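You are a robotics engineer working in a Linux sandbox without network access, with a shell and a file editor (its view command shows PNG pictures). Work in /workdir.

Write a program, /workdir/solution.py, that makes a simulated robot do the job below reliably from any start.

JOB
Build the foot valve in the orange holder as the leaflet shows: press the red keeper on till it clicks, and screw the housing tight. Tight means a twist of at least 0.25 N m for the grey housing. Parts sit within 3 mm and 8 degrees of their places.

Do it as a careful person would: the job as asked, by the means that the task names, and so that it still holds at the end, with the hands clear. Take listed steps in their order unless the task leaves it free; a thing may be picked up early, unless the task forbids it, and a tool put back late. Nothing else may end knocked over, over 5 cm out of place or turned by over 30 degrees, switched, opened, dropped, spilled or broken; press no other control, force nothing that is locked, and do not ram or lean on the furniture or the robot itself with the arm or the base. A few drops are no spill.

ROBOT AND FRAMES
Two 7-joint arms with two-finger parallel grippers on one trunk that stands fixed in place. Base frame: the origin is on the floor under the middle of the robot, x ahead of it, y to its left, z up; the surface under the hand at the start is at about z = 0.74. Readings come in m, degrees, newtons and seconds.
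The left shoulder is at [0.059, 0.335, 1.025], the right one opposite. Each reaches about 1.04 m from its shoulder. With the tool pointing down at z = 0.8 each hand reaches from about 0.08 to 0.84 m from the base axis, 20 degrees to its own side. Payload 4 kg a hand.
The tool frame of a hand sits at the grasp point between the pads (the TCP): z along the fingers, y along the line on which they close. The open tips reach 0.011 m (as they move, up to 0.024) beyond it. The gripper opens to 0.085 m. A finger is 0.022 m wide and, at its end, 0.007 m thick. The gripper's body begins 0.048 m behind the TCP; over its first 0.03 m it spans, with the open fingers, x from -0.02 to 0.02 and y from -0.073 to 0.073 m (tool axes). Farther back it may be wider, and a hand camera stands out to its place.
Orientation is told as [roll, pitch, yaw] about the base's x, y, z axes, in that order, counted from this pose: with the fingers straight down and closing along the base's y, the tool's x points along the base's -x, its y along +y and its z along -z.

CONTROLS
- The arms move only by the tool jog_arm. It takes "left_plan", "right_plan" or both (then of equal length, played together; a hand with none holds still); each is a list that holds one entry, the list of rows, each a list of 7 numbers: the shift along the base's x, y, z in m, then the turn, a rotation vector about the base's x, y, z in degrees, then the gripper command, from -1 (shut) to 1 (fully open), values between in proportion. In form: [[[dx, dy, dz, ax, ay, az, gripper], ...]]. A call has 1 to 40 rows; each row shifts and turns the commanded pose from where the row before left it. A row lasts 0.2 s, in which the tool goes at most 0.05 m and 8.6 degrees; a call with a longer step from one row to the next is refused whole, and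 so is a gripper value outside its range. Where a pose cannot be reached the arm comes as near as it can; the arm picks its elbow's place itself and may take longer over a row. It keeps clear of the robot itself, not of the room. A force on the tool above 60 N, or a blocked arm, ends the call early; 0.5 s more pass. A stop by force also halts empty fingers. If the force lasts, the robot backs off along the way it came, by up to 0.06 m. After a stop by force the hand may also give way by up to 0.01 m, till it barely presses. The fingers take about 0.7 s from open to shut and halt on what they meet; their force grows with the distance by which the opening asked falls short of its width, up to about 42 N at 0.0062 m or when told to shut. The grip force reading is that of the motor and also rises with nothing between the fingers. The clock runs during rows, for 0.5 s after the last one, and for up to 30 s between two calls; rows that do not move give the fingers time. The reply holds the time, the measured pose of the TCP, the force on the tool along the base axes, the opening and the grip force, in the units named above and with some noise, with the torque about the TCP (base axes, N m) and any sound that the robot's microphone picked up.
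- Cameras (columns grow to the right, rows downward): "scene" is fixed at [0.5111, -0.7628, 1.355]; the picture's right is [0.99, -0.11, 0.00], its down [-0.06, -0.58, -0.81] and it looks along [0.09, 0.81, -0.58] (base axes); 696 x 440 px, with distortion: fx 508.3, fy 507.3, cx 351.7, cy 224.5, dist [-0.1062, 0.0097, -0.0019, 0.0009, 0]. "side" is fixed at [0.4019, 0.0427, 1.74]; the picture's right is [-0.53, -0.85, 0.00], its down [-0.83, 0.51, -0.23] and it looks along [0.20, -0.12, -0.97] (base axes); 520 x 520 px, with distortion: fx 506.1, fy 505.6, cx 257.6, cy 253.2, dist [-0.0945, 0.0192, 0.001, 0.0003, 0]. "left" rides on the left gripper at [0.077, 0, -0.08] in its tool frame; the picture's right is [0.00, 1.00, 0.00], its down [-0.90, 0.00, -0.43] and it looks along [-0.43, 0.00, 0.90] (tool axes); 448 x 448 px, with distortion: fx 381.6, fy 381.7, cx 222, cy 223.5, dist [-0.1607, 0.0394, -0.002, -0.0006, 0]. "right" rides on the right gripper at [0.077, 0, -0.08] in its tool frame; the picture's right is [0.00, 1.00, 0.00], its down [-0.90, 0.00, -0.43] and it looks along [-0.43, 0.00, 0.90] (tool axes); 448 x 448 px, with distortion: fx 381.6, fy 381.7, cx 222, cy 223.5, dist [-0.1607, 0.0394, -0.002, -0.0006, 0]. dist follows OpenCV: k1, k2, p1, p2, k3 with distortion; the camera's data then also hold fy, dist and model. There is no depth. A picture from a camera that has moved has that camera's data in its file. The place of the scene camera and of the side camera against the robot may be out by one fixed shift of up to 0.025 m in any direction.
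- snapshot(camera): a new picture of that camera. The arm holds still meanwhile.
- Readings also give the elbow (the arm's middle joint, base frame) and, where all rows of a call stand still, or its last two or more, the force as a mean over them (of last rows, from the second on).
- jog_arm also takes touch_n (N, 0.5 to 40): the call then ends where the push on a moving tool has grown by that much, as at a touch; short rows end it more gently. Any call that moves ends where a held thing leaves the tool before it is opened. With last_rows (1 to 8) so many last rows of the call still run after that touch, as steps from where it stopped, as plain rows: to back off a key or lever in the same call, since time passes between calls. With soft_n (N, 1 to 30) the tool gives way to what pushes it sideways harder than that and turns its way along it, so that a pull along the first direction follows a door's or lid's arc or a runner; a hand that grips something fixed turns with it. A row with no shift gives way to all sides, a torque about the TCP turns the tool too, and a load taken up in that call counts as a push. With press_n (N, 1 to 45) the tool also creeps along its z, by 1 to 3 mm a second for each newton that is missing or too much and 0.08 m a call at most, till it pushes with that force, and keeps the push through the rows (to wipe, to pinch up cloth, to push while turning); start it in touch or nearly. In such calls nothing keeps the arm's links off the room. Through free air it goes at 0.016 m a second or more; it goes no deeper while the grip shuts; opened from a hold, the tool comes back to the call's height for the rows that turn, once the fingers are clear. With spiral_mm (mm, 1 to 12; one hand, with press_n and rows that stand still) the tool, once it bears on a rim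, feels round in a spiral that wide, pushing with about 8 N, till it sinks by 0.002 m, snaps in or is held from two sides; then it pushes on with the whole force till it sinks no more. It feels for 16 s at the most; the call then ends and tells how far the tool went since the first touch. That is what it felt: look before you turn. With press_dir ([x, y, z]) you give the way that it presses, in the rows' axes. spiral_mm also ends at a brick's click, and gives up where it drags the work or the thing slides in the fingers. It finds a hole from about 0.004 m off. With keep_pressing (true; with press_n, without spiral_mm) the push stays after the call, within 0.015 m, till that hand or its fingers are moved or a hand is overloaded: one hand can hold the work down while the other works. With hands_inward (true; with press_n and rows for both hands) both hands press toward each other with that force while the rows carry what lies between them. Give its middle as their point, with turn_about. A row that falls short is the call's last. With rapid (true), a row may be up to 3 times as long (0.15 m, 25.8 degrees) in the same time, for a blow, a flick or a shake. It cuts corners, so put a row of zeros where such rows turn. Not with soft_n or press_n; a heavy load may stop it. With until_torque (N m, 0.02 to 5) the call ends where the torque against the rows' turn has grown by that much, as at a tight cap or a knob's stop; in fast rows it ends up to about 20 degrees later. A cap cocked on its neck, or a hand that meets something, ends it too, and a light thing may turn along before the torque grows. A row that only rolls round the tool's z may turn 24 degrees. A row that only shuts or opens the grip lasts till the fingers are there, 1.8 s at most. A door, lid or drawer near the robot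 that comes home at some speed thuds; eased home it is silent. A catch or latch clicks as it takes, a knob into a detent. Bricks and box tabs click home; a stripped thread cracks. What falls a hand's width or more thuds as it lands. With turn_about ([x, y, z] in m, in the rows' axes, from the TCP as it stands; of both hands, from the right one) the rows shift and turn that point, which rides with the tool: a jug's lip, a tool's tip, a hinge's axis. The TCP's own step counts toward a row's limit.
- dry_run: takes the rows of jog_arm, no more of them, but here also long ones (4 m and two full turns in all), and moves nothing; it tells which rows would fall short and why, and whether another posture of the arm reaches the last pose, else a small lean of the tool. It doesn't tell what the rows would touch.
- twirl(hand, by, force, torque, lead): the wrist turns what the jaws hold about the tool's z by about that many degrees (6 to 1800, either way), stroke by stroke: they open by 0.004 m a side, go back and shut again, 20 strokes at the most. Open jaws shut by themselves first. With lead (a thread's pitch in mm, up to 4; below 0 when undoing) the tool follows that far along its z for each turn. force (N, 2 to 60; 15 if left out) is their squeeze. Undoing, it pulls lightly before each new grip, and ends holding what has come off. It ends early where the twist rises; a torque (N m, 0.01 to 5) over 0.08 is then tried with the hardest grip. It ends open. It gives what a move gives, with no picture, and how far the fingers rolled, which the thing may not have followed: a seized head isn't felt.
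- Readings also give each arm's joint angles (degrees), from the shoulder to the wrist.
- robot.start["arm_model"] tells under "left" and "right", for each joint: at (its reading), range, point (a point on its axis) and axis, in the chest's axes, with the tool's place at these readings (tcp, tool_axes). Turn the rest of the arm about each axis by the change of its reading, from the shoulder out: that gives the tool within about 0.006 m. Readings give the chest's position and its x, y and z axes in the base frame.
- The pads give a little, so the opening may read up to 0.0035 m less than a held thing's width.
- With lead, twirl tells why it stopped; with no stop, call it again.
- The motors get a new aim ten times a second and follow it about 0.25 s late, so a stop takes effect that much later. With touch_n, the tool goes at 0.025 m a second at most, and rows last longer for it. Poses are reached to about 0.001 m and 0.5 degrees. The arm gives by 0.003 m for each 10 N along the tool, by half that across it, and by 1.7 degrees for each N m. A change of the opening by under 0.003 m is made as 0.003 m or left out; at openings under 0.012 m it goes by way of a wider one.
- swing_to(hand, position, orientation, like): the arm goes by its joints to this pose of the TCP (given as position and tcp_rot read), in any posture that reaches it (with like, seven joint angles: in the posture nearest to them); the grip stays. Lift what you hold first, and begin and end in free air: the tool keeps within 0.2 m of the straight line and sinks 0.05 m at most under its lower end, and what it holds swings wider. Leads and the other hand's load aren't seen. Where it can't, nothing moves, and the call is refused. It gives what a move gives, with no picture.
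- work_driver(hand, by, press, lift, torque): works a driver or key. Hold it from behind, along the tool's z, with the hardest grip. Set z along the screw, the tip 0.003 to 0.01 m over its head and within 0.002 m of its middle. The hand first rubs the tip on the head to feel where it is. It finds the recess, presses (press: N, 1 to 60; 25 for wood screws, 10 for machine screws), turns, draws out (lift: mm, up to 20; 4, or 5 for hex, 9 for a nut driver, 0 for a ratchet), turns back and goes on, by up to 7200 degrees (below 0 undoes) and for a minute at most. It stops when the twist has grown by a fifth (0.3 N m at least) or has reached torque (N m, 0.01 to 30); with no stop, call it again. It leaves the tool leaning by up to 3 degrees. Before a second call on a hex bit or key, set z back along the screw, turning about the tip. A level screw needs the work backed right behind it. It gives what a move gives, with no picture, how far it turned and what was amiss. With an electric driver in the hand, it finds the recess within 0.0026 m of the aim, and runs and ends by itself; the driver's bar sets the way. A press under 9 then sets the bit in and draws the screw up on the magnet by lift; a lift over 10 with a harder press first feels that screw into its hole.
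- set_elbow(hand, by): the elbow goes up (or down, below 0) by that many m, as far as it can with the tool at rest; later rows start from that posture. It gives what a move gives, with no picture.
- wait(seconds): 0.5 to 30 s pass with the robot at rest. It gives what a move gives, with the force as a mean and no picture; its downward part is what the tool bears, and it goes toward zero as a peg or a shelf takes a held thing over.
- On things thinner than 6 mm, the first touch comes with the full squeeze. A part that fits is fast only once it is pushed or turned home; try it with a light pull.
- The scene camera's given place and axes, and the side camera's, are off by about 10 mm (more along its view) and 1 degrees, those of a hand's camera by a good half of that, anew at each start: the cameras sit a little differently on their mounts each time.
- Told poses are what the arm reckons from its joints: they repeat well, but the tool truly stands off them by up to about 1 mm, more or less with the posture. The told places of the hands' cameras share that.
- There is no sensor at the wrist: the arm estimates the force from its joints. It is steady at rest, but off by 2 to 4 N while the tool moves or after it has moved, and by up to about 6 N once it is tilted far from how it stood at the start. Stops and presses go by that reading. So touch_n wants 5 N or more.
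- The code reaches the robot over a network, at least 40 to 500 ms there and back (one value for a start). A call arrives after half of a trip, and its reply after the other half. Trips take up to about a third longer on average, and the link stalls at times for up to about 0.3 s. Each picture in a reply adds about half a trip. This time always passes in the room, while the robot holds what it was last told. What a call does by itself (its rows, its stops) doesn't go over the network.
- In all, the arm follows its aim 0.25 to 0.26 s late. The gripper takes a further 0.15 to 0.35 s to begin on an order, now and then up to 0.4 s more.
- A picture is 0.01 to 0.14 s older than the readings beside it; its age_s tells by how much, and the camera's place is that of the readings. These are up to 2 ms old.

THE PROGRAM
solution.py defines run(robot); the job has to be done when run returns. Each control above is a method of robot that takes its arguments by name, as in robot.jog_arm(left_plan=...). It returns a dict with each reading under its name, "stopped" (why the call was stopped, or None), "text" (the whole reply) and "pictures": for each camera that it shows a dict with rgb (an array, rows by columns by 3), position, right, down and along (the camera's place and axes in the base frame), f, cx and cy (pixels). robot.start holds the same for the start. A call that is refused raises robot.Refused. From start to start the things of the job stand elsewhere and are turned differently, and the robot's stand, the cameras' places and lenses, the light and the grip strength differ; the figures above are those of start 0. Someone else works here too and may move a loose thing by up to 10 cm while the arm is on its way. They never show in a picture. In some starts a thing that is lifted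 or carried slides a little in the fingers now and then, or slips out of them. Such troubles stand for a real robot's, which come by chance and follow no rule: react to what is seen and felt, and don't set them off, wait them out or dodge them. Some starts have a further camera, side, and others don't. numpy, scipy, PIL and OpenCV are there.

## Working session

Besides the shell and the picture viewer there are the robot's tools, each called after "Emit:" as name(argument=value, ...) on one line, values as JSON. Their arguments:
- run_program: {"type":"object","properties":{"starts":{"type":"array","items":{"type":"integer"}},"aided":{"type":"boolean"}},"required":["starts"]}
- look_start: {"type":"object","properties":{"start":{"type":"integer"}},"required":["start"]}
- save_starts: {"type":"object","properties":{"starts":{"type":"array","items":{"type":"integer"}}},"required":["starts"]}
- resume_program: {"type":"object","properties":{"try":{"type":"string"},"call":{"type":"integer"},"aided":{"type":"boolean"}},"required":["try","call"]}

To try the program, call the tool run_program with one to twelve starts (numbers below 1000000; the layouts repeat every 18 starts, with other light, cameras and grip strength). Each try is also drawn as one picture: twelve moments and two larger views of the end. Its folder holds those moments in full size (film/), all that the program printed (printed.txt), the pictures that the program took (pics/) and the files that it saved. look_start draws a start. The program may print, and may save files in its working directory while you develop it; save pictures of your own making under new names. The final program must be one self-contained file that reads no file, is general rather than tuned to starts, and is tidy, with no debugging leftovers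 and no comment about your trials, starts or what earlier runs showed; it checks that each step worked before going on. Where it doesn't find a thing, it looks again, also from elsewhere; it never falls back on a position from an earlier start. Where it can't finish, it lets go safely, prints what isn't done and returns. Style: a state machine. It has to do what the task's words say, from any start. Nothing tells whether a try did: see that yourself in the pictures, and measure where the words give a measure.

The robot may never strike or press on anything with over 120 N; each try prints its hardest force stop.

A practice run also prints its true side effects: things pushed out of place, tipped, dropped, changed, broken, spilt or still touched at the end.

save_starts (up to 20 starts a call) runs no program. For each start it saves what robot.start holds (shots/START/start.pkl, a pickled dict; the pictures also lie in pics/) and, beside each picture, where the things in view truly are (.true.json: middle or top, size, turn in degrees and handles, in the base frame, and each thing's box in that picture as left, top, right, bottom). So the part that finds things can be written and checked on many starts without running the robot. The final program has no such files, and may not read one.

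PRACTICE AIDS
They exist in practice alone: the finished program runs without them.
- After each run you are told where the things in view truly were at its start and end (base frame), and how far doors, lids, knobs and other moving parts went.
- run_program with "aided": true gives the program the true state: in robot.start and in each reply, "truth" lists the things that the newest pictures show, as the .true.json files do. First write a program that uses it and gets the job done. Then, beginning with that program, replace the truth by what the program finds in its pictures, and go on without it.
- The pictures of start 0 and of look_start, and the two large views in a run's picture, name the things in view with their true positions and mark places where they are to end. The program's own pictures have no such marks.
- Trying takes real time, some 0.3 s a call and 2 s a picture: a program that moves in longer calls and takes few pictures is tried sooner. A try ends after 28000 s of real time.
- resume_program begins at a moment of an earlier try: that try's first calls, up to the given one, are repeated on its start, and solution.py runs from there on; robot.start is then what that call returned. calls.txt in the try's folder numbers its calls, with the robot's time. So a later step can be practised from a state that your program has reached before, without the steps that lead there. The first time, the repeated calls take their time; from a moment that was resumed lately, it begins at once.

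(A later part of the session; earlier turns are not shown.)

```bash
cd /workdir; python dev/sum.py '037*' | sed 's/| hous: L \[e. t90.90\] P ([^)]*) I SD L P ([^)]*) I SC v//'; for f in runs/037*/trace.txt; do echo $f; awk '/^      grip/{printf "%s/%s ",$3,$4} /closed/{if(p)print ""; p=0} /^      grip/{p=1}' $f; done
```

```text
037_start242 t 1122 | stra: SV CAL TS L P (l40.6 0/0 φ0) I I v | spri: L [e0 t90/90] P (r12 -15/0 φ75) I v | o-ri: L P (l49.6 0/0 φ0) I FD <slipped from fingers> L [e1 t21/19] [e1 t20/19] P (l6.6 7/-10 φ10) <fingers get no hold on it> L [e1 t22/20] P (l49.6 7/0 φ15) <is not between fingers> L [e1 t23/21] P (l49.6 -7/0 φ15) <is not between fingers> L [e1 t20/21] P (l49.6 -5/0 φ15) <is not between fingers> L [e0 t20/21] P (l49.6 5/0 φ15) <is not between fingers> L [e0 t23/21] P (l49.6 -37/0 φ15) <is not between fingers> L [e1 
037_start243 t 829 | o-ri: L P (l49.6 0/0 φ0) I FD <slipped from fingers> L [e1 t24/25] P (l6.6 -14/0 φ10) <is not where was> L [e1 t24/25] P (l6.6 9/0 φ15) I SD L P (l49.6 0/0 φ0) I v 
037_start244 t 947 | keep: L P (r17.8 0/0 φ0) I <slipped from fingers> L P (r17.8 0/0 φ0) I v C | o-ri: L P (l49.6 0/0 φ0) I FD <slipped from fingers> L [e1 t20/21] [e1 t20/21] P (l49.6 -5/0 φ15) I v | hous: L [e1 t90/90] P (l52.2 35/0 φ55) I SD <slipped from fingers> L [e1 t90/90] [e1 t90/90] P (l52.2 35/0 φ55) I SD L P (l38 0/0 φ0) I SC v
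037_start245 t 851 | disc: L P (l32 0/0 φ0) I I v 
037_start246 t 856 | seat: L P (l6 0/0 φ0) <is not where was> L P (r6 0/0 φ0) I v | o-ri: L P (l49.6 0/0 φ0) I FD <slipped from fingers> L P (l49.6 0/0 φ0) I v 
037_start247 t 1334 | stra: SV CAL TS L P (l40.6 0/0 φ0) <slipped from fingers> L [e0 t82/82] [e0 t82/82] P (l39.8 12/0 φ70) I SD L P (l40.6 0/0 φ0) I v | flan: L P (r13.8 0/0 φ0) I <slipped from fingers> L [e1 t174/180] [e1 t180/180] P (r27.8 -10/0 φ170) I SD L [e1 t180/180] P (r27.8 10/0 φ170) I SD L P (r27.8 -5/0 φ175) I SD L [e1 t180/180] P (r27.8 10/0 φ170) I SD <slipped from fingers> L P (l27.8 -10/0 φ170) <slipped from fingers> L P (r27.8 -10/0 φ170) I SD L [e1 t180/180] P (l27.8 -10/0 φ170) I SD L [e0 t180/180] P (r27.8 -10/0 φ170) I SD L P (l27.8 -10/0 φ170) I
037_start248 t 943 | stra: SV CAL TS L P (l40.6 0/0 φ0) I <slipped from fingers> L [e1 t82/82] [e1 t82/82] P (l51 -37/0 φ45) I SD <slipped from fingers> L [e1 t82/82] [e1 t82/82] P (l51 37/0 φ45) I SD L P (l40.6 0/0 φ0) I v | o-ri: L P (l49.6 0/0 φ0) I FD <slipped from fingers> L [e1 t16/15] P (l6.6 9/-8 φ5) I SD <is not between fingers> L [e1 t24/23] [e1 t23/23] P (l49.6 -8/0 φ15) I v 
037_start249 t 1265 | spri: L P (r12 -5/0 φ5) <is not where was> L P (r12 -10/0 φ10) I v | o-ri: L P (l49.6 0/0 φ0) I FD <slipped from fingers> L [e1 t20/160] [e1 t20/160] P <there is no way to take it> L [e1 t19/160] P <there is no way to take it> L [e1 t20/160] P <there is no way to take it> L [e1 t20/160] P <there is no way to take it> L SV TS <is not found> L SV TS L [e1 t23/160] P (l49.6 13/0 φ10) <is not between fingers> L [e1 t23/160] P (l49.6 13/0 φ10) <is not between fingers> L [e1 t24/156] P (l6. 
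037_start250 t 981 | seat: L P (r6 0/0 φ0) <is not where was> L none P (l6 0/0 φ0) I v | o-ri: L P (l49.6 0/0 φ0) I FD <slipped from fingers> L [e4 t0/10] P (l6.6 0/0 φ0) I SD L P (l49.6 0/0 φ0) I FD <slipped from fingers> L P (l49.6 0/0 φ0) I v | hous: L [e0 t90/90] P (r52.2 35/0 φ55) I SD <slipped from fingers> L [e1 t90/90] [e1 t90/90] P (r52.2 35/0 φ55) I SD L P (l38 0/0 φ0) I SC v
037_start251 t 910 | o-ri: L P (l49.6 0/0 φ0) I FD <slipped from fingers> L [e1 t18/17] P (l6.6 5/-8 φ10) I SD L P (l49.6 0/0 φ0) I v | hous: L [e0 t90/90] P (r52.2 35/0 φ55) I SD L P (l38 0/0 φ0) I <slipped from fingers> L [e0 t90/89] [e0 t90/89] P (l52.2 35/0 φ55) I SD L P (l38 0/0 φ0) I SC v
runs/037_start242/trace.txt
48.8/12.1 48.5/6.9 49.1/10.8 49.6/16.3 49.6/15.5 49.6/12.9 47.9/8.6 47.9/1.6 47.9/0.1 47.9/0.0 47.9/3.4 47.9/0.6 
49.6/16.5 50.0/0.1 49.6/2.7 49.6/0.5 
50.0/15.9 50.0/0.1 50.0/0.0 50.0/0.1 50.0/0.1 50.0/0.0 49.6/3.2 49.6/0.3 
49.6/15.9 49.6/0.1 49.6/0.0 49.6/0.0 49.6/2.3 49.6/0.9 
50.0/16.4 50.0/0.1 50.0/0.0 50.0/0.0 50.0/0.1 50.0/2.4 50.0/1.0 
49.6/16.1 49.6/0.2 49.6/0.1 49.6/2.7 49.6/0.6 
50.0/16.1 50.0/0.0 50.0/0.1 50.0/2.5 50.0/0.1 50.0/0.6 
runs/037_start243/trace.txt
49.7/10.9 49.1/9.4 48.4/8.4 48.4/7.5 49.1/9.5 49.7/10.8 48.4/7.3 48.4/1.5 48.4/0.8 
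49.7/10.7 49.7/11.6 49.7/9.6 48.8/8.8 48.4/6.0 49.1/9.1 48.4/4.6 48.4/0.9 
runs/037_start244/trace.txt
49.6/12.4 48.8/9.8 48.4/6.3 49.2/10.5 49.6/12.1 49.6/11.7 48.0/7.1 48.0/1.0 
49.6/11.7 49.6/2.5 49.6/0.3 
runs/037_start245/trace.txt
49.5/13.1 49.5/13.4 49.2/10.5 48.5/7.8 48.5/7.7 49.2/10.7 48.5/8.4 48.8/0.2 48.5/1.3 48.5/0.6 
runs/037_start246/trace.txt
49.3/9.4 48.6/7.9 48.3/6.5 49.3/8.6 49.6/9.2 49.6/10.5 48.3/6.3 48.3/1.5 48.3/0.4 
49.6/7.9 48.6/8.0 48.3/4.7 49.3/8.7 49.6/9.9 49.6/9.8 48.0/5.6 48.0/0.5 
runs/037_start247/trace.txt
runs/037_start248/trace.txt
49.6/11.9 49.2/10.9 48.5/6.3 48.8/9.3 49.6/11.3 49.6/12.6 48.5/7.9 48.5/1.3 48.5/1.0 
50.0/13.0 50.0/0.2 50.0/0.0 50.0/0.1 49.6/1.6 49.6/1.1 49.6/0.8 
runs/037_start249/trace.txt
49.3/12.5 49.0/11.6 48.3/7.9 49.3/11.2 49.6/12.7 49.6/14.0 47.9/7.4 47.9/0.8 
49.0/9.8 49.3/0.2 49.3/0.0 49.0/2.1 49.0/0.7 
49.0/11.8 49.0/5.3 49.0/1.6 49.0/10.0 49.0/1.8 49.0/3.7 49.0/0.9 
49.6/16.2 49.6/13.9 49.3/11.8 48.3/11.7 48.3/9.2 49.3/11.1 48.3/12.0 48.3/1.9 48.3/0.5 
runs/037_start250/trace.txt
49.6/9.1 49.6/9.4 49.6/9.2 48.7/5.4 48.4/3.3 48.7/6.3 48.1/7.0 48.1/0.7 
49.3/9.4 49.6/9.0 49.6/9.3 49.3/8.8 48.4/6.3 48.7/6.2 48.4/4.5 48.4/0.4 
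49.6/9.2 49.6/9.0 49.6/9.0 49.3/7.5 48.1/6.3 48.7/6.2 48.1/6.3 48.1/0.0 48.1/0.4 
runs/037_start251/trace.txt
49.0/10.5 48.3/5.5 48.6/8.3 49.8/9.7 49.8/11.8 49.8/10.9 48.3/6.6 48.3/1.3 48.3/0.3 
49.8/10.7 49.0/9.0 48.3/4.8 48.6/9.3 49.8/11.1 49.8/12.0 47.9/6.4 47.9/0.4 
```

```bash
cd /workdir; wc -l dev/p*.py; cat dev/cfg.py; sed -n 1,200p runs/037_start247/trace.txt | cut -c1-220 | head -150
```

```text
   88 dev/p0_head.py
  163 dev/p1_shapes.py
   96 dev/p2_vision.py
  375 dev/p3_fit.py
  218 dev/p4_hand.py
  309 dev/p5_plan.py
  484 dev/p6_job.py
 1733 total
DROPS0={'o-ring':.9}; SEED=0; STRAY0={}; SHALLOW=False
strainer/SURVEY call 0 t 0 cpu 0
    swing
    swing
strainer/CALIBRATE call 28 t 44 cpu 1
    holder [517.6   0.3 750. ] [-0.4  4.2  4.4  0.1 -0.1 -0.1] [-3.8 -2.1  2.9  0.  -0.7  1.2]
strainer/TAKE_STOCK call 62 t 108 cpu 4
    find #17 keeper ('1.44', [632.0, -263.0, 764.0], 0) 
    find #17 strainer ('1.48', [390.0, -32.0, 769.0], 0) 
    find #17 flange ('1.52', [598.0, -160.0, 764.0], 0) 
    find #17 housing ('1.01', [443.0, -153.0, 766.0], 90) 
    find #17 seat ('1.37', [620.0, -19.0, 764.0], 0) 
    find #17 disc ('1.59', [586.0, 129.0, 761.0], 0) 
    find #17 o-ring ('1.37', [572.0, 202.0, 761.0], 0) 
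    find #17 spring ('0.96', [569.0, -355.0, 747.0], 0) 
strainer/LOCATE call 62 t 108 cpu 29
    find #19 strainer ('1.62', [389.0, -32.0, 769.0], 0) err [-0.8  0.  -0.3] tilt 0/0
strainer/PICK call 68 t 140 cpu 32
    plan left w 40.6  open 59 [180.2   0.   -0. ] phi 0
    sink False went 16.3 of 15.3 side [ 0.  -0.5]  F [-0.3  1.2  0.8]
    closed 40.5 force 26.9 calls 1
    stop: stopped in row 4 (left hand): the held thing left the tool; the commanded pose is now the measured one @ [390.  -32.3 848.2]
## Setback with the strainer: it slipped from the fingers
strainer/LOSE call 79 t 165 cpu 34
strainer/RECOVER call 81 t 168 cpu 34
strainer/LOCATE call 81 t 168 cpu 34
    find #22 strainer ('1.53', [393.0, -58.0, 764.0], 82) err [ 0.1 -0.2 -0.2] tilt 82/82
    find #24 strainer ('1.59', [393.0, -58.0, 764.0], 82) err [ 0.   0.1 -0.2] tilt 82/82
strainer/PICK call 93 t 192 cpu 59
    plan left w 39.8  open 58 [92.5 12.   0. ] phi 70
    sink False went 40.3 of 41.0 side [0.2 0.3]  F [-1.5  1.1  1.5]
    closed 38.8 force 20.5 calls 1
    in-hand #26 1.40 [-0.2  0.2 -0.2] [-28.1  -0.5  10.2] err [-0.2 -0.3  0.8] tilt 82/84
strainer/INSERT call 103 t 225 cpu 67
strainer/SET_DOWN call 103 t 225 cpu 67
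    in-hand #27 1.42 [-0.  0. -0.] [ 0.1 -0.1  0.1] err [-0.5  0.4  1.4] tilt 16/17
    sink True went 5.1 of 10.0 side [0.2 0.5] bottom -3.7 F [-3.8 -0.8  0.9]
strainer/LOCATE call 111 t 239 cpu 68
    find #29 strainer ('1.70', [415.0, 163.0, 769.0], 0) err [ 0.3  0.4 -0.2] tilt 0/0
strainer/PICK call 117 t 246 cpu 77
    plan left w 40.6  open 59 [87.7  0.  -0. ] phi 0
    sink False went 15.6 of 15.5 side [-0.  -0.5]  F [-1.1  1.6  0.8]
    closed 42.0 force 38.3 calls 1
    in-hand #31 1.65 [-0.1  0.2 -0.1] [ 0.  -0.   0.5] err [0.5 1.  0. ] tilt 0/0
strainer/INSERT call 127 t 269 cpu 79
    in-hand #32 1.73 [-0.  -0.1 -0. ] [-0.1  0.1 -0. ] err [ 0.2  0.7 -0.3] tilt 0/0
    refine #32 holder 1.31 moved [0.2 0.1 0. ] at [0.2 0.1 0. ] tilt 0.0 
    sink False went 9.6 of 9.0 side [ 0.3 -0.2] bottom 5.3 F [-2.1  1.2  1.2]
    sink False went 5.8 of 9.0 side [0.4 0. ] bottom 0.1 F [-2.5  1.6  6. ]
strainer/INSPECT call 136 t 285 cpu 80
    refine #34 strainer 1.81 moved [ 0.3 -0.7  0.5] at [-0.  -0.9  0.5] tilt 0.7 err [-0.1 -0.4  0.3] tilt 1/0
strainer/NEXT_PART call 142 t 289 cpu 80
seat/LOCATE call 142 t 289 cpu 80
    find #36 seat ('1.48', [621.0, -19.0, 764.0], 0) err [ 0.6  0.7 -0.2] tilt 0/0
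seat/PICK call 148 t 295 cpu 82
    plan right w 6  open 24 [180.  -0.  -0.] phi 0
    sink False went 27.3 of 28.4 side [ 0.5 -0.1]  F [-1.   0.3  0.2]
    closed 6.0 force 42.5 calls 1
    in-hand #38 0.87 [0.1 0.3 0.1] [-0.2  0.1  0. ] err [-1.3 -0.  -0.1] tilt 0/0
seat/INSERT call 160 t 321 cpu 84
    in-hand #39 0.79 [0. 0. 0.] [ 0.  -0.2  0. ] err [-1.  -0.2 -0.5] tilt 0/0
    refine #39 strainer 1.57 moved [-0.8  0.1 -0. ] at [-0.5 -0.6 -0. ] tilt 0.0 err [-0.9 -0.2 -0.2] tilt 0/0
    sink False went 8.2 of 9.0 side [ 0.1 -0.3] bottom 54.9 F [0.2 0.8 0.3]
    sink False went 2.1 of 5.0 side [0.3 0.1] bottom 52.0 F [-0.9 -0.2  3.4]
seat/INSPECT call 169 t 336 cpu 84
    refine #41 seat 1.40 moved [-0.1  0.4  0.4] at [-0.  -0.1 52.4] tilt 0.6 err [-1.3  0.1  0.2] tilt 1/0
seat/NEXT_PART call 175 t 340 cpu 84
disc/LOCATE call 175 t 340 cpu 84
    find #43 disc ('1.52', [585.0, 129.0, 761.0], 0) err [-0.8  0.6  0.1] tilt 0/0
disc/PICK call 181 t 345 cpu 85
    plan left w 32  open 50 [180.  -0.   0.] phi 0
    sink False went 12.0 of 11.9 side [ 0.4 -0.5]  F [-1.1  1.4  0.9]
    closed 32.1 force 25.3 calls 1
    in-hand #45 1.36 [-0.2  0.2 -0.2] [ 0.  2. -0.] err [-0.4  0.5 -0.4] tilt 2/0
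disc/INSERT call 193 t 367 cpu 86
    in-hand #46 1.37 [-0.  0. -0.] [ 0.1  0.3 -0. ] err [-0.7  0.2 -0. ] tilt 0/2
    refine #46 seat 1.01 moved [ 0.5 -0.3  0. ] at [ 0.5 -0.5 52. ] tilt 0.3 err [-0.7 -0.2 -0.1] tilt 0/0
    sink False went 10.0 of 9.8 side [0.6 0.1] bottom 95.8 F [-0.1  1.6  0.8]
    sink False went 30.6 of 35.0 side [ 0.6 -1. ] bottom 65.4 F [-0.8  2.4  6.3]
disc/INSPECT call 202 t 386 cpu 87
    refine #48 disc 1.34 moved [ 0.5 -0.9 -0.8] at [ 0.6 -1.2 63.2] tilt 0.4 err [-0.7  0.2 -0.7] tilt 0/0
disc/NEXT_PART call 208 t 390 cpu 87
flange/LOCATE call 208 t 390 cpu 87
    find #50 flange ('1.49', [598.0, -160.0, 764.0], 0) err [-0.1  0.5 -0. ] tilt 0/0
flange/PICK call 216 t 401 cpu 88
    plan right w 13.8  open 32 [180.   0.   0.] phi 0
    sink False went 13.4 of 13.3 side [-0.1  0.1]  F [-0.1  0.4  0.4]
    closed 14.0 force 27.5 calls 1
    in-hand #52 1.83 [0.2 0.2 0.1] [-0.  -0.3 -0. ] err [-0.5 -0.2 -0. ] tilt 0/0
flange/INSERT call 226 t 417 cpu 90
    heard thud
    stop: stopped in row 10 (right hand): the held thing left the tool; the commanded pose is now the measured one @ [537.7 -60.2 898. ]
## Setback with the flange: it slipped from the fingers
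flange/LOSE call 228 t 420 cpu 90
flange/RECOVER call 230 t 423 cpu 90
flange/LOCATE call 230 t 423 cpu 90
    find #54 flange ('1.49', [554.0, -111.0, 745.0], 174) err [-0.9  0.3  0.3] tilt 174/180
    find #56 flange ('1.32', [554.0, -111.0, 745.0], 180) err [-1.   0.1 -0. ] tilt 180/180
flange/PICK call 242 t 437 cpu 100
    plan right w 27.8  open 46 [150.6 -10.   -0. ] phi 170
    sink False went 13.9 of 14.3 side [0.4 0.6]  F [-1.1  0.6  0. ]
    closed 28.0 force 25.5 calls 1
    in-hand #58 1.52 [-0.3  0.3 -0.2] [-0.  -0.6 -0. ] err [-0.6  0.4  0.3] tilt 179/180
flange/INSERT call 252 t 460 cpu 105
flange/SET_DOWN call 252 t 460 cpu 105
    in-hand #59 1.52 [-0.  0. -0.] [-0.  -0.1 -0.1] err [-1.2  0.2 -0.1] tilt 170/170
    sink False went 6.4 of 10.0 side [0.6 0.7] bottom 0.6 F [-1.5 -1.5  5.6]
flange/LOCATE call 260 t 474 cpu 105
    find #61 flange ('1.52', [650.0, 1.0, 745.0], 180) err [-0.8  0.9 -0. ] tilt 180/180
flange/PICK call 266 t 479 cpu 110
    plan right w 27.8  open 46 [94.1 10.   0. ] phi 170
    sink False went 14.7 of 14.3 side [0.1 0.4]  F [-0.2  0.2 -0.3]
    closed 27.6 force 28.6 calls 1
    in-hand #63 1.66 [-0.   0.3 -0. ] [-0.1 -0.3  0.2] err [-1.2 -0.1  0.4] tilt 179/180
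flange/INSERT call 276 t 501 cpu 114
flange/SET_DOWN call 276 t 501 cpu 114
    in-hand #64 1.63 [0. 0. 0.] [-0.   0.3  0. ] err [-1.1  0.4  0.4] tilt 165/165
    sink True went 5.9 of 10.0 side [0.4 0.8] bottom 1.5 F [-0.9 -0.6  1.7]
flange/LOCATE call 284 t 517 cpu 115
    find #66 flange ('1.51', [410.0, 199.0, 745.0], 180) 
flange/PICK call 290 t 521 cpu 120
    plan right w 27.8  open 46 [92.2 -5.   0. ] phi 175
    sink False went 13.8 of 13.4 side [0.  0.2]  F [-0.7 -0.5  1. ]
    closed 27.6 force 27.9 calls 1
    in-hand #68 1.47 [0.1 0.4 0.1] [-0.  -0.6 -0. ] err [-1.8  0.1  0.6] tilt 179/180
flange/INSERT call 300 t 544 cpu 124
flange/SET_DOWN call 300 t 544 cpu 124
    in-hand #69 1.47 [-0. -0. -0.] [ 0.  -0.1  0. ] err [-1.   0.5 -0.1] tilt 169/170
    sink False went 6.7 of 10.0 side [1.1 1.1] bottom 0.4 F [-1.   0.3  4.6]
flange/LOCATE call 308 t 560 cpu 125
    find #71 flange ('1.52', [651.0, 1.0, 745.0], 180) err [-0.7  0.8  0. ] tilt 180/180
flange/PICK call 314 t 564 cpu 129
    plan right w 27.8  open 46 [93.9 10.   0. ] phi 170
    sink False went 14.1 of 14.3 side [0.2 0.6]  F [-0.3  0.8  0.9]
    closed 27.2 force 25.0 calls 1
    in-hand #73 1.66 [-0.1  0.3 -0.1] [ 0.  -0.1 -0.1] err [-0.9  0.5  0.5] tilt 180/180
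flange/INSERT call 324 t 585 cpu 133
flange/SET_DOWN call 324 t 585 cpu 133
    stop: stopped in row 5 (right hand): the held thing left the tool; the commanded pose is now the measured one @ [613.1  30.  874.1]
## Setback with the flange: it slipped from the fingers
flange/LOSE call 326 t 588 cpu 133
flange/RECOVER call 328 t 591 cpu 133
flange/LOCATE call 330 t 593 cpu 133
    find #75 flange ('1.37', [685.0, -27.0, 745.0], 180) 
    find #77 flange ('1.50', [685.0, -26.0, 745.0], 180) 
flange/PICK call 342 t 603 cpu 139
    plan left w 27.8  open 46 [175.3 -10.    0. ] phi 170
    sink False went 14.3 of 14.3 side [0.1 0.2]  F [-0.6  0.9  2.3]
    closed 27.6 force 25.6 calls 1
    stop: stopped in row 4 (left hand): the held thing left the tool; the commanded pose is now the measured one @ [682.9 -26.2 782.6]
## Setback with the flange: it slipped from the fingers
```

```bash
cd /workdir; cat dev/p5_plan.py
```

```text
# ---------------------------------------------------------------- the bench

LIKELY, SURE = 0.55, 0.7          # ratings from which a part is taken to be where it is sought
LAST_RESORT = 40
OFFSETS = (0, -4.5, 4.5, -7.5, 7.5)   # mm from the middle of the pads at which a part may be held


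def lattice(size, step):
    """Points all over a level rectangle that is centred on the origin."""
    lines = [np.linspace(-side / 2, side / 2, math.ceil(side / step) + 1) for side in size]
    return np.array(list(itertools.product(*lines, [0.0])))


def on_bobbin(part, pose):
    return abs(pose.p[2] - BOBBIN_TOP) < 1.5 * MM and pose.axis[2] > 0.99 and any(part in pair for pair in STRIPS)


class Bench:
    """What is known to stand on the table."""

    def __init__(self):
        self.leaflet = None
        self.built, self.loose, self.strips, self.bobbins = {}, {}, {}, {}
        self.refuted = []

    def cover(self, but=None):
        return [(part, pose) for part, pose in {**self.built, **self.loose}.items() if part is not but]

    def slabs(self):
        """The holder's plate and the bobbin strips: the middle of each one's top, and its size."""
        plate = [(self.built[HOLDER], PLATE)] if self.built else []
        return plate + [(pose, STRIPS[pair]) for pair, pose in self.strips.items()]

    def ground(self, place):
        return max([TABLE] + [pose.p[2] for pose, size in self.slabs()
                              if (np.abs(pose.inverse()(place)[:2]) < size / 2).all()])

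    def note(self, part, pose):
        """Remember where a loose part is; one on a bobbin also tells where its strip is."""
        former, self.loose[part] = self.loose.get(part), pose
        if not on_bobbin(part, pose):
            return
        pair = next(pair for pair in STRIPS if part in pair)
        self.bobbins[part] = pose.p
        ends = [self.loose[other].p for other in pair if other in self.loose and on_bobbin(other, self.loose[other])]
        if len(ends) == 2 and abs(np.linalg.norm(ends[1] - ends[0]) - STRIPS[pair][0] + 0.065) < 0.02:
            self.strips[pair] = Pose([*np.mean(ends, 0)[:2], STRIP_TOP], turn(UP, heading(ends[1] - ends[0])))
        elif pair in self.strips and former and on_bobbin(part, former):
            self.strips[pair] = self.strips[pair].moved(pose.p - former.p)
            self.bobbins.update({other: self.bobbins[other] + pose.p - former.p for other in pair if other is not part})

    def refute(self, part):
        """Forget where a loose part is, and pass that place over in the next search."""
        self.refuted.append((part, part.shape.middle(self.loose.pop(part))))

    def before_leaflet(self, points):
        """How far the points stay in front of the leaflet."""
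        if not self.leaflet:
            return 1.0
        x, y, z = self.leaflet.inverse()(points.reshape(-1, 3)).T
        ahead = z * math.sin(LEAFLET_LEAN) - x * math.cos(LEAFLET_LEAN)
        return np.maximum(ahead, np.abs(y) - LEAFLET_WIDTH / 2 - 0.05).min()

    def allows(self, part, place):
        """Whether it is worth looking for the part at the place."""
        place = np.array([*place[:2], TABLE])
        if part in (SPRING, SEAT) and np.linalg.norm(
                np.abs(self.built[HOLDER].inverse()(place)[:2]) - SCREWS) < 8 * MM:
            return False
        return (0.2 < place[0] < 0.95 and abs(place[1]) < 0.66 and self.before_leaflet(place) > 5 * MM
                and all(other is not part or np.linalg.norm((at - place)[:2]) > 0.012 for other, at in self.refuted))

    def doubt(self, part, pose):
        """What tells against a resting pose: it is inside another part, tipped, in the air or far from the last."""
        middle, level = part.shape.middle(pose), part.shape.lowest(pose)
        nearest = min([1.0] + [np.hypot(*(at(other.shape.skin) - middle)[:, :2].T).min()
                               for other, at in self.cover(part)])
        if nearest < 0.4 * part.shape.radius or not self.allows(part, middle):
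            return math.inf
        afloat = not on_bobbin(part, pose) and abs(level - self.ground(middle)) > MM
        moved = np.linalg.norm(part.shape.middle(self.loose.get(part, pose)) - middle)
        return 0.04 * (pose.axis[2] < 0.9) + 0.1 * afloat + 0.15 * ramp(moved, 0.01, 0.05)

    def find(self, part, views, astray=False, least=LIKELY):
        """The pose of the part that the views bear out best, or None. One that is astray may lean on something."""
        levels = [PLATE_TOP] if part is HOLDER else [TABLE, STRIP_TOP, BOBBIN_TOP, PLATE_TOP]
        shape, cover, guesses = part.shape, self.cover(part), []
        for view in views:
            for pose in sightings(view, part, levels[::2], lambda place: self.allows(part, place), cover):
                sight = shape.middle(pose) - view.camera.p
                guesses += [pose.moved(sight * (level - shape.lowest(pose)) / sight[2]) for level in levels]
        guesses.sort(key=lambda pose: self.doubt(part, pose) - rating(part, pose, views, cover, 1.5 * MM))
        guesses = distinct(part, guesses)
        found = [confirm(part, pose, views, cover) for pose in guesses[:8]]
        found = [(score - self.doubt(part, pose) - 0.4 * clutter(part, shape.middle(pose), views, cover), pose)
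                 for score, pose in found]
        if astray:
            leaning = guesses[:2] + distinct(part, perches(part, views, cover))[:5]
            leaning = [unconfined(part, pose, views, cover) for pose in leaning]
            found += [(score - 0.3, pose) for score, pose in leaning if self.possible(part, pose)]
        return best_of([(least, None)] + found)[1]

    def find_all(self, parts, views):
        """Note the parts that the views show. Those that are plain to see come first: they rule out look-alikes."""
        missing = sorted(parts, key=lambda part: list(COLOURS).index(part.colour))
        for least in (SURE + 0.1, LIKELY):
            for part in list(missing):
                if pose := self.find(part, views, least=least):
                    self.note(part, pose)
                    missing.remove(part)

    def possible(self, part, pose):
        """Whether the pose is in the area of work, and neither inside the table nor inside another part."""
        skin = pose(part.shape.skin)
        return (part.shape.lowest(pose) > TABLE - 3 * MM and self.allows(part, part.shape.middle(pose))
                and all(other.shape.contains(at.inverse()(skin)).mean() < 0.25 for other, at in self.cover(part)))

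    def place_of(self, part, height):
        """The upright pose on the axis of what takes the part, so many mm over the holder's floor."""
        base, holder = self.built[part.fit.base], self.built[HOLDER]
        rise = holder.p[2] + height * MM - base.p[2]
        return Pose(base(UP * rise), turn(UP, heading(base.R[:, 0])))

    def on_valve(self, place):
        return np.linalg.norm((place - self.built[HOLDER].p)[:2]) < 8 * MM

    def obstacles(self, but):
        """Points on everything but the valve, one loose part and the bobbin under that."""
        points = [pose(part.shape.skin) for part, pose in self.cover(but) if part is HOLDER or part in self.loose]
        points += [pose(lattice(size, 5 * MM)) for pose, size in self.slabs()]
        for part, place in self.bobbins.items():
            if part is not but or not on_bobbin(part, self.loose.get(part, Pose(np.zeros(3)))):
                top = lattice([0.05, 0.05], 2.5 * MM)
                points.append(place + top[np.linalg.norm(top, axis=1) < part.shape.radius - 2 * MM])
        if (FLANGE, KEEPER) in self.strips:
            points.append(self.strips[FLANGE, KEEPER](lattice([0.01, 0.01], 2.5 * MM) + 14 * MM * UP))
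        return np.vstack(points)

    def aloft(self, pose, load, low=False):
        """The pose, raised and drawn back till the load (points in tool axes) is clear of everything.

        A low pose only clears what is near it, so that a part which slips out has not far to fall.
        """
        points = pose(load)
        floor = np.full(len(points), TABLE + (0.04 if low else 0.08))
        for part, at in self.cover():
            near = np.hypot(*(points - part.shape.middle(at))[:, :2].T) < (part.shape.bulk + 0.035 if low else math.inf)
            floor[near] = np.maximum(floor[near], at(part.shape.skin)[:, 2].max() + 0.02)
        pose = pose.moved(UP * max(0, (floor - points[:, 2]).max()))
        return pose.moved(-X * 1.3 * max(0, 0.015 - self.before_leaflet(pose(load))))


# ---------------------------------------------------------------- planning

class Grasp(NamedTuple):
    """A hand's hold on a part: hold is the part's pose in tool axes, opening is for letting go."""
    hand: Hand
    part: Part
    grip: Grip
    hold: Pose
    opening: float

    @property
    def lean(self):
        return angle(self.hold.axis, -UP)

    @property
    def boxes(self):
        return hand_boxes(self.grip.width * MM, self.opening)

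    def tool(self, pose):
        return pose @ self.hold.inverse()


def proper_ways(part, rest):
    """(cost, grip, fingertips' pose at the spot, how far they can go past it) for the part's own grips."""
    if rest.axis[2] < 0.99:
        rest = rest @ Pose(np.zeros(3), turn(UP, heading(-rest.R[2])))
    for (rank, grip), lean, offset in itertools.product(enumerate(part.grips), range(-180, 180, 5), OFFSETS):
        tips = tool_pose(np.array([0, grip.aside, grip.height]) * MM, 0, lean) @ Pose(X * offset * MM)
        x, y, z = tips.inverse()(part.shape.middles).T / MM
        proud = (np.abs(x) < 11.5) & (np.abs(y) > grip.width / 2 + 0.8) & (np.abs(y) < grip.width / 2 + 20)
        depth = z[proud].min(initial=grip.depth + 0.6) - 0.6
        for spin in range(0, 360, 15) if depth > 1.5 else ():
            yield 0.5 * rank + abs(offset) / 8, grip, rest @ Pose(np.zeros(3), turn(UP, spin)) @ tips, depth


def makeshift_ways(part, rest):
    """The same for taking the part anyhow, from above, only to put it somewhere else."""
    middle, skin = part.shape.middle(rest), rest(part.shape.skin)
    for yaw, lean, offset in itertools.product(range(0, 360, 15), (0, -15, 15, -30, 30), (*OFFSETS, -12, 12)):
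        tips = tool_pose(middle, yaw, lean) @ Pose(X * offset * MM)
        x, y, z = tips.inverse()(skin).T
        between = y[(np.abs(x) < 11 * MM) & (z < 7 * MM)]
        if np.ptp(between) < 0.07:
            grip = Grip(round(np.ptp(between) / MM), part.shape.height / 2 / MM, lean=-1)
            yield 2 + abs(offset) / 8, grip, tips @ Pose(Y * (between.max() + between.min()) / 2), 7


class Planner:
    """Chooses how to take a part and how to put it in its place, or else down in a handier pose."""

    def __init__(self, bench, hands, part):
        self.bench, self.hands, self.part = bench, hands, part
        self.around = bench.obstacles(part)
        points = np.vstack([self.around] + [at(other.shape.skin) for other, at in bench.built.items()])
        shadows = np.vstack([points[k::3] - UP * 0.012 * (k + 1) for k in range(3)])
        self.obstacles = np.vstack([points, shadows[shadows[:, 2] > TABLE]])

    def crowding(self, grasp, tool, ground, obstacles):
        """A cost for the hand coming near to anything but the ground under its fingertips."""
        boxes = grasp.boxes
        reach = tool(corners(boxes))
        lowest = reach[..., 2].min(1)
        near = obstacles[(obstacles[:, 2] > max(ground + MM, lowest.min() - 0.012))
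                         & (np.abs(obstacles - tool.p).max(1) < 0.2)]
        fingers, body = np.split(gaps(boxes, tool.inverse()(near)), [2])
        gap = min(fingers.min(), body.min() - 4 * MM, lowest[2] - ground - 2 * MM, lowest[3:].min() - ground - 12 * MM,
                  self.bench.before_leaflet(reach) - 8 * MM, gaps(boxes[3:], grasp.hold(self.part.shape.skin)).min())
        return max(0, 8 - gap / MM) / 5 if gap > MM and lowest.min() > ground - MM else math.inf

    def best(self, grasp, options, obstacles):
        """Of the options (cost, tool pose), the one that costs least with the hand's trouble added."""
        best = math.inf, None
        for cost, tool in sorted(options, key=lambda item: item[0]):
            cost += grasp.hand.effort(tool) + grasp.hand.reluctance(tool) if cost < best[0] else 0
            cost += self.crowding(grasp, tool, TABLE, obstacles) if cost < best[0] else 0
            best = min(best, (cost, tool), key=lambda item: item[0])
        return best

    def fitting(self, grasp):
        """The best tool pose that engages the held part in its place."""
        if grasp.lean > grasp.grip.lean + 3 or grasp.grip.lean < 0:
            return math.inf, None
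        place = self.bench.place_of(self.part, self.part.fit.engaged)
        spins = range(0, 360, 60 if self.part.keyed else 15)
        return self.best(grasp, [(0, grasp.tool(place.moved(0, UP * spin))) for spin in spins], self.around)

    def free_spots(self):
        """Clear places within easy reach of a hand that also reaches the holder. The ring needs its bobbin."""
        if self.part is O_RING and O_RING in self.bench.bobbins:
            return [(0, self.bench.bobbins[O_RING] + 4 * MM * UP)]
        entry = self.bench.place_of(self.part, self.part.fit.entry + 0.9 * self.part.shape.height / MM)
        fitters = [hand for hand in self.hands if hand.effort(tool_pose(entry.p, 180)) < math.inf] or self.hands
        spots = []
        for spot in lattice([0.24, 0.8], 0.04) + [0.53, 0, TABLE]:
            room = np.hypot(*(self.obstacles - spot)[:, :2].T).min() - self.part.shape.bulk
            if room > 0.02 and any(hand.strain(tool_pose(spot + 0.1 * UP, 180)) < 0.85 for hand in fitters):
                spots.append((20 * max(0, 0.06 - room) + np.linalg.norm(spot - entry.p), spot))
        return sorted(spots, key=lambda item: item[0])[:42:6]

    def setting_down(self, grasp):
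        """The best tool pose from which the part, let go, will stand, or else lie with its top toward the robot."""
        shape, options = self.part.shape, []
        for lean, (tilt, leeway) in itertools.product(range(-60, 61, 5), self.part.rests):
            tool = tool_pose(np.zeros(3), 0, lean)
            held = tool @ grasp.hold
            off = abs(angle(held.axis, UP) - tilt)
            lowest = tool(corners(grasp.boxes))[..., 2].min(1) - np.array([0.5, 0.5, 4, 14, 14, 14, 14]) * MM
            fall = max(0, shape.lowest(held) - lowest.min())
            tumbles = off > leeway or fall > (3 * MM if shape.height > 0.05 else 12 * MM)
            if tumbles and lean:
                continue
            lay = Pose([*-shape.middle(held)[:2], fall - shape.lowest(held)]) @ tool
            cost = fall / MM / 5 + (LAST_RESORT if tumbles else 2 * bool(tilt) + tilt / 10 + off / leeway)
            for yaw, (more, spot) in itertools.product(range(0, 360, 30), self.free_spots):
                if not tilt % 180 or abs(wrap(heading(held.axis) + yaw)) >= 89:
                    options.append((cost + more, Pose(spot, turn(UP, yaw)) @ lay))
        return self.best(grasp, options, self.obstacles)

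    def grasps(self, ways, rest):
        """(cost, grasp, ground that the fingers stay over) for the ways to take the part that are within reach."""
        levels = {self.bench.ground(point) for point in rest(self.part.shape.skin[::20])}
        lowest = min(*levels, self.part.shape.lowest(rest))
        grounds = [lowest] + [level for level in levels if level > lowest + 3 * MM]
        for (cost, grip, tips, depth), margin, ground in itertools.product(ways, (9 * MM, 4.5 * MM), grounds):
            if tips.axis[2] > -0.7:
                continue
            opening = grip.width * MM + 2 * margin
            height = tips.p[2] - ground - np.abs(tips.R[2, :2]) @ [11 * MM, opening / 2 + 8 * MM]
            depth = min(depth, (height - (-0.3 if grip.aside else 0.7) * MM) / -tips.axis[2] / MM)
            tool = tips.moved(tips.axis * (depth * MM - fingertip(grip.width * MM)))
            overhang = math.hypot(*(tips.p - self.part.shape.middle(rest))[:2])
            cost += (grip.depth - depth) / 5 + abs(tool.R[2, 1]) * 3 + (9 - margin / MM) / 10 + overhang / 0.015
            cost += 10 * (grip.light and not on_bobbin(self.part, rest))
            for hand in self.hands if depth > max(1, grip.depth - 6) else ():
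                yield (cost + hand.effort(tool) + hand.reluctance(tool),
                       Grasp(hand, self.part, grip, tool.inverse() @ rest, opening), ground)

    def pick(self):
        """The best way to take the part, with what follows from it in mind; or None."""
        part, rest = self.part, self.bench.loose[self.part]
        onward, best = {}, (math.inf, None)
        for ways in (proper_ways, makeshift_ways):
            for cost, grasp, ground in sorted(self.grasps(ways(part, rest), rest), key=lambda item: item[0]):
                kind = grasp.hand, grasp.grip, *np.round(grasp.hold.axis, 1)
                if cost + onward.get(kind, 0) < best[0]:
                    cost += self.crowding(grasp, grasp.tool(rest), ground, self.obstacles)
                if cost < best[0] and kind not in onward:
                    onward[kind] = self.fitting(grasp)[0]
                    if onward[kind] == math.inf and best[0] > cost + 5:
                        onward[kind] = 5 + self.setting_down(grasp)[0]
                best = min(best, (cost + onward.get(kind, 0), grasp), key=lambda item: item[0])
            if part is O_RING or (best[0] < LAST_RESORT and sum(len(hand.failed) for hand in self.hands) < 3):
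                break
        return best[1]
```

```bash
cd /workdir; cat dev/p0_head.py dev/p1_shapes.py
```

```text
"""Build the foot valve in the orange holder, in the order of the leaflet."""
import copy
import functools
import itertools
import math
from enum import Enum, auto
from typing import NamedTuple

import cv2
import numpy as np
from scipy.spatial.transform import Rotation

MM = 0.001
TABLE = 0.74
X, Y, UP = np.eye(3)
POINTING_DOWN = np.diag([-1.0, 1.0, -1.0])


# ---------------------------------------------------------------- geometry

def unit(v):
    return v / np.maximum(np.linalg.norm(v, axis=-1, keepdims=True), 1e-12)


def turn(axis, degrees=1.0):
    """The rotation matrix for the rotation vector axis * degrees."""
    return cv2.Rodrigues(np.asarray(axis, float) * math.radians(degrees))[0]


def rotvec(matrix):
    return Rotation.from_matrix(matrix).as_rotvec(degrees=True)


def cross(a, b):
    return np.array([a[1] * b[2] - a[2] * b[1], a[2] * b[0] - a[0] * b[2], a[0] * b[1] - a[1] * b[0]])


def angle(a, b):
    return math.degrees(math.atan2(math.hypot(*cross(a, b)), a @ b))


def heading(v):
    return math.degrees(math.atan2(v[1], v[0]))


def wrap(degrees, period=360):
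    return (degrees + period / 2) % period - period / 2


def align(a, b):
    """The smallest rotation that takes the direction a to the direction b."""
    axis = cross(a, b)
    return turn(unit(axis) if np.linalg.norm(axis) > 1e-9 else X, angle(a, b))


class Pose:
    """A place p and axes R. Poses compose with @ and map points when called."""

    def __init__(self, p, R=np.eye(3)):
        self.p, self.R = np.array(p, float), R

    def __call__(self, points):
        return points @ self.R.T + self.p

    def __matmul__(self, other):
        return Pose(self(other.p), self.R @ other.R)

    @property
    def axis(self):
        return self.R[:, 2]

    def inverse(self):
        return Pose(-self.R.T @ self.p, self.R.T)

    def moved(self, shift, spin=(0, 0, 0)):
        return Pose(self.p + shift, turn(spin) @ self.R)


def tool_pose(position, yaw=0.0, lean=0.0, bank=0.0):
    """A tool that leans its fingers away from its camera's side; without bank it closes level."""
    return Pose(position, turn(UP, yaw) @ turn(X, bank) @ turn(Y, -lean) @ POINTING_DOWN)


def fingertip(opening):
    """How far the tips reach beyond the TCP: the fingers swing on links as they close."""
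    return math.sqrt(0.0575 ** 2 - (opening / 2 - 0.0055) ** 2) - 0.033


# ---------------------------------------------------------------- the parts' shapes

class Shape:
    """A turned solid. Its section is a loop of (radius, height[, is hexagonal]) in mm."""

    def __init__(self, section):
        corners = np.array([(*corner, 0)[:3] for corner in section], float) * [MM, MM, 1]
        self.section = corners
        self.radius, self.height = corners[:, 0].max(), corners[:, 1].max()
        self.bulk, self.long = math.hypot(self.radius, self.height / 2), self.height > 0.04
        loop = np.vstack([
            np.linspace(a, b, math.ceil(np.hypot(*(b - a)[:2]) / (2.5 * MM)), endpoint=False)
            for a, b in zip(corners, np.roll(corners, -1, 0))])
        around = np.linspace(0, 2 * np.pi, 72 if self.radius > 10 * MM else 36, endpoint=False)
        radii = loop[:, :1] * (1 + loop[:, 2:] * self._hex_bulge(around))
        mesh = np.dstack([radii * np.cos(around), radii * np.sin(around), loop[:, 1:2] + 0 * radii])
        ahead, beside = np.roll(mesh, -1, 0), np.roll(mesh, -1, 1)
        across = np.roll(ahead, -1, 1)
        normals = np.cross(beside - ahead, across - mesh)
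        area = np.linalg.norm(normals, axis=2) / 2
        normals = unit(normals)
        chosen = np.searchsorted(np.cumsum(area), np.linspace(0.001, 0.999, 500) * area.sum())
        self.skin = ((mesh + ahead + beside + across) / 4).reshape(-1, 3)[chosen]
        self.skin_normals = normals.reshape(-1, 3)[chosen]
        ends = np.vstack([beside, ahead]).reshape(-1, 3)
        starts = np.vstack([mesh, mesh]).reshape(-1, 3)
        sides = np.stack([np.vstack([normals, normals]).reshape(-1, 3),
                          np.vstack([np.roll(normals, 1, 0), np.roll(normals, 1, 1)]).reshape(-1, 3)])
        length = np.linalg.norm(ends - starts, axis=1)
        real = (length > 1e-5) & (np.linalg.norm(sides, axis=2).min(0) > 0.5)
        self.middles, self.tangents = ((starts + ends) / 2)[real], unit(ends - starts)[real]
        self.lengths, self.sides = length[real], sides[:, real]
        self.outward = unit(self.sides.sum(0))
        self.creased = (self.sides[0] * self.sides[1]).sum(1) < 0.8

    @staticmethod
    def _hex_bulge(around):
        return 1 / np.cos(around % (np.pi / 3) - np.pi / 6) - 1

    def middle(self, pose):
        return pose(UP * self.height / 2)

    def lowest(self, pose):
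        lean = math.hypot(*pose.axis[:2])
        return pose.p[2] + (self.section[:, 1] * pose.axis[2] - self.section[:, 0] * lean).min()

    def resting(self, place, level, tilt=0.0, azimuth=0.0):
        """The pose with its middle over the place, tipped toward the azimuth, on a surface at the level."""
        pose = Pose(np.zeros(3), turn(UP, azimuth) @ turn(Y, tilt))
        return pose.moved([*(place - self.middle(pose))[:2], level - self.lowest(pose)])

    def nudged(self, pose, shift, spin=(0, 0, 0)):
        """The pose shifted, and turned about the shape's middle."""
        offset = self.middle(pose) - pose.p
        return pose.moved(shift + offset - turn(spin) @ offset, spin)

    def contains(self, points):
        radius, z = np.hypot(points[..., 0], points[..., 1]), points[..., 2]
        bulge = self._hex_bulge(np.arctan2(points[..., 1], points[..., 0]))
        inside = np.zeros(z.shape, bool)
        for (r0, z0, hex0), (r1, z1, hex1) in zip(self.section, np.roll(self.section, -1, 0)):
            if z0 != z1:
                wall = (r0 + (r1 - r0) * (z - z0) / (z1 - z0)) * (1 + hex0 * hex1 * bulge)
                inside ^= ((z0 > z) != (z1 > z)) & (radius < wall)
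        return inside

    def blocks(self, points, directions):
        """Whether the rays from the points pass through the solid."""
        nearest = ((UP * self.height / 2 - points) * directions).sum(1, keepdims=True)
        first, last = np.maximum(nearest - self.bulk, 0), np.maximum(nearest + self.bulk, 0)
        steps = first + (last - first) * np.linspace(0.01, 1, 30) ** 1.3
        return self.contains(points[:, None] + directions[:, None] * steps[..., None]).any(1)

    def edges(self, eye):
        """The edges seen from the eye, and which of them border on the background."""
        sight = unit(eye - self.middles)
        facing = (self.sides * sight).sum(2) > 0
        grazing = facing[0] != facing[1]
        index = np.flatnonzero(grazing | (self.creased & facing[0]))
        lifted = self.middles[index] + 0.3 * MM * self.outward[index]
        seen = ~self.blocks(lifted, sight[index])
        index, lifted = index[seen], lifted[seen]
        return index, grazing[index] & ~self.blocks(lifted, -sight[index])


def ring_section(radius, wall):
    around = np.radians(np.arange(-90, 270, 30))
    return [(radius + wall * math.cos(a), wall + wall * math.sin(a)) for a in around]


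class Grip(NamedTuple):
    """A way to hold a part across its axis, in mm and degrees."""
    width: float
    height: float                 # of the spot that is held, over the part's bottom
    depth: float = 7              # how far the fingertips should go past that spot
    lean: float = 180             # how far they may lean from the axis when the part is fitted; -1: not at all
    aside: float = 0              # how far the spot is off the axis
    light: bool = False           # the part gives way, and must be squeezed very little


class Fit(NamedTuple):
    """Where a part goes: on what, and the heights of its bottom over the holder's floor, in mm."""
    base: 'Part'
    entry: float                  # it meets the base
    engaged: float                # it may be let go
    home: float


class Part(NamedTuple):
    """A part: how it looks and rests, how to hold it and where it goes."""
    name: str
    colour: str
    shape: Shape
    rests: tuple = ((0, 0),)      # the tilts at which it lies still, each with how far from it it falls to it
    grips: tuple = ()
    fit: Fit = None
    keyed: bool = False

    @property
    def reversible(self):
        return self in (DISC, SPRING, O_RING)


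HOLDER = Part(
    'holder', 'orange', Shape([(20.5, 0, 1), (33.7, 0), (33.7, 9.7), (21.3, 9.8, 1), (20.5, 9, 1)]), keyed=True)
STRAINER = Part(
    'strainer', 'blue',
    Shape([(0, 0), (20, 0, 1), (20, 11, 1), (19.9, 11), (19.9, 41.5), (25.5, 41.5), (25.5, 45.5),
           (20.3, 45.5), (20.3, 57.5), (17.5, 57.5), (17.5, 51.5), (14, 51.5), (14, 11), (0, 11)]),
    ((0, 18), (82, 25), (180, 10)), (Grip(40.6, 55, 8, lean=30), Grip(51, 43.5, lean=0), Grip(39.8, 24, lean=-1)),
    Fit(HOLDER, 10, 3, 0), keyed=True)
SEAT = Part(
    'seat', 'white', Shape([(0, 0), (16.8, 0), (16.8, 11), (3, 11), (3, 46.7), (2, 47.7), (0, 47.7)]),
    ((0, 45), (90, 3), (111, 25)), (Grip(6, 35, 8), Grip(33.6, 5.5, lean=-1)), Fit(STRAINER, 58, 54.5, 52))
DISC = Part(
    'disc', 'black', Shape([(3.4, 0), (16, 0), (16, 4.3), (3.4, 4.3)]),
    ((0, 50),), (Grip(32, 3.3, 5.3, lean=20),), Fit(SEAT, 100, 80, 64))
FLANGE = Part(
    'flange', 'brass', Shape([(3.5, 0), (13.9, 0), (13.9, 3), (6.9, 3), (6.9, 10), (3.5, 10)]),
    ((0, 63), (135, 35), (180, 10)), (Grip(13.8, 8.8, 5, lean=20), Grip(27.8, 1.5, 5, lean=45)),
    Fit(SEAT, 100, 85, 69))
SPRING = Part(
    'spring', 'steel', Shape([(4.9, 0), (6, 0), (6, 14.5), (4.9, 14.5)]),
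    ((0, 15), (90, 30)), (Grip(12, 8, 5),), Fit(SEAT, 100, 90, 79))
KEEPER = Part(
    'keeper', 'red', Shape([(3.2, 0), (8.9, 0), (8.9, 9.5), (0, 9.5), (0, 7), (3.2, 7)]),
    ((0, 40), (90, 12), (180, 30)), (Grip(17.8, 5.5, 6.5),), Fit(SEAT, 100, 98, 96))
O_RING = Part(
    'o-ring', 'black', Shape(ring_section(22.9, 1.9)),
    ((0, 10),), (Grip(49.6, 1.9, 10.9, lean=15, light=True), Grip(6.6, 1.9, 4, lean=-1, aside=21.5)),
    Fit(STRAINER, 58, 62, 46))
HOUSING = Part(
    'housing', 'grey',
    Shape([(21.7, 0), (26.1, 0), (26.1, 48.5), (19, 60.5), (19, 84.7), (16, 84.7), (16, 60), (21.7, 48)]),
    ((0, 8), (90, 15), (180, 5)), (Grip(38, 73, 10, lean=0), Grip(52.2, 34, lean=-1)), Fit(STRAINER, 58, 60, 49))
PARTS = (STRAINER, SEAT, DISC, FLANGE, SPRING, KEEPER, O_RING, HOUSING)

PLATE, PLATE_TOP, SCREWS = np.array([0.09, 0.11]), TABLE + 10 * MM, np.array([0.035, 0.045])
STRIPS = {(DISC, O_RING): np.array([0.15, 0.06]), (FLANGE, KEEPER): np.array([0.165, 0.06])}
STRIP_TOP, BOBBIN_TOP = TABLE + 8 * MM, TABLE + 19 * MM
LEAFLET_LEAN, LEAFLET_WIDTH = math.radians(35), 0.42
```

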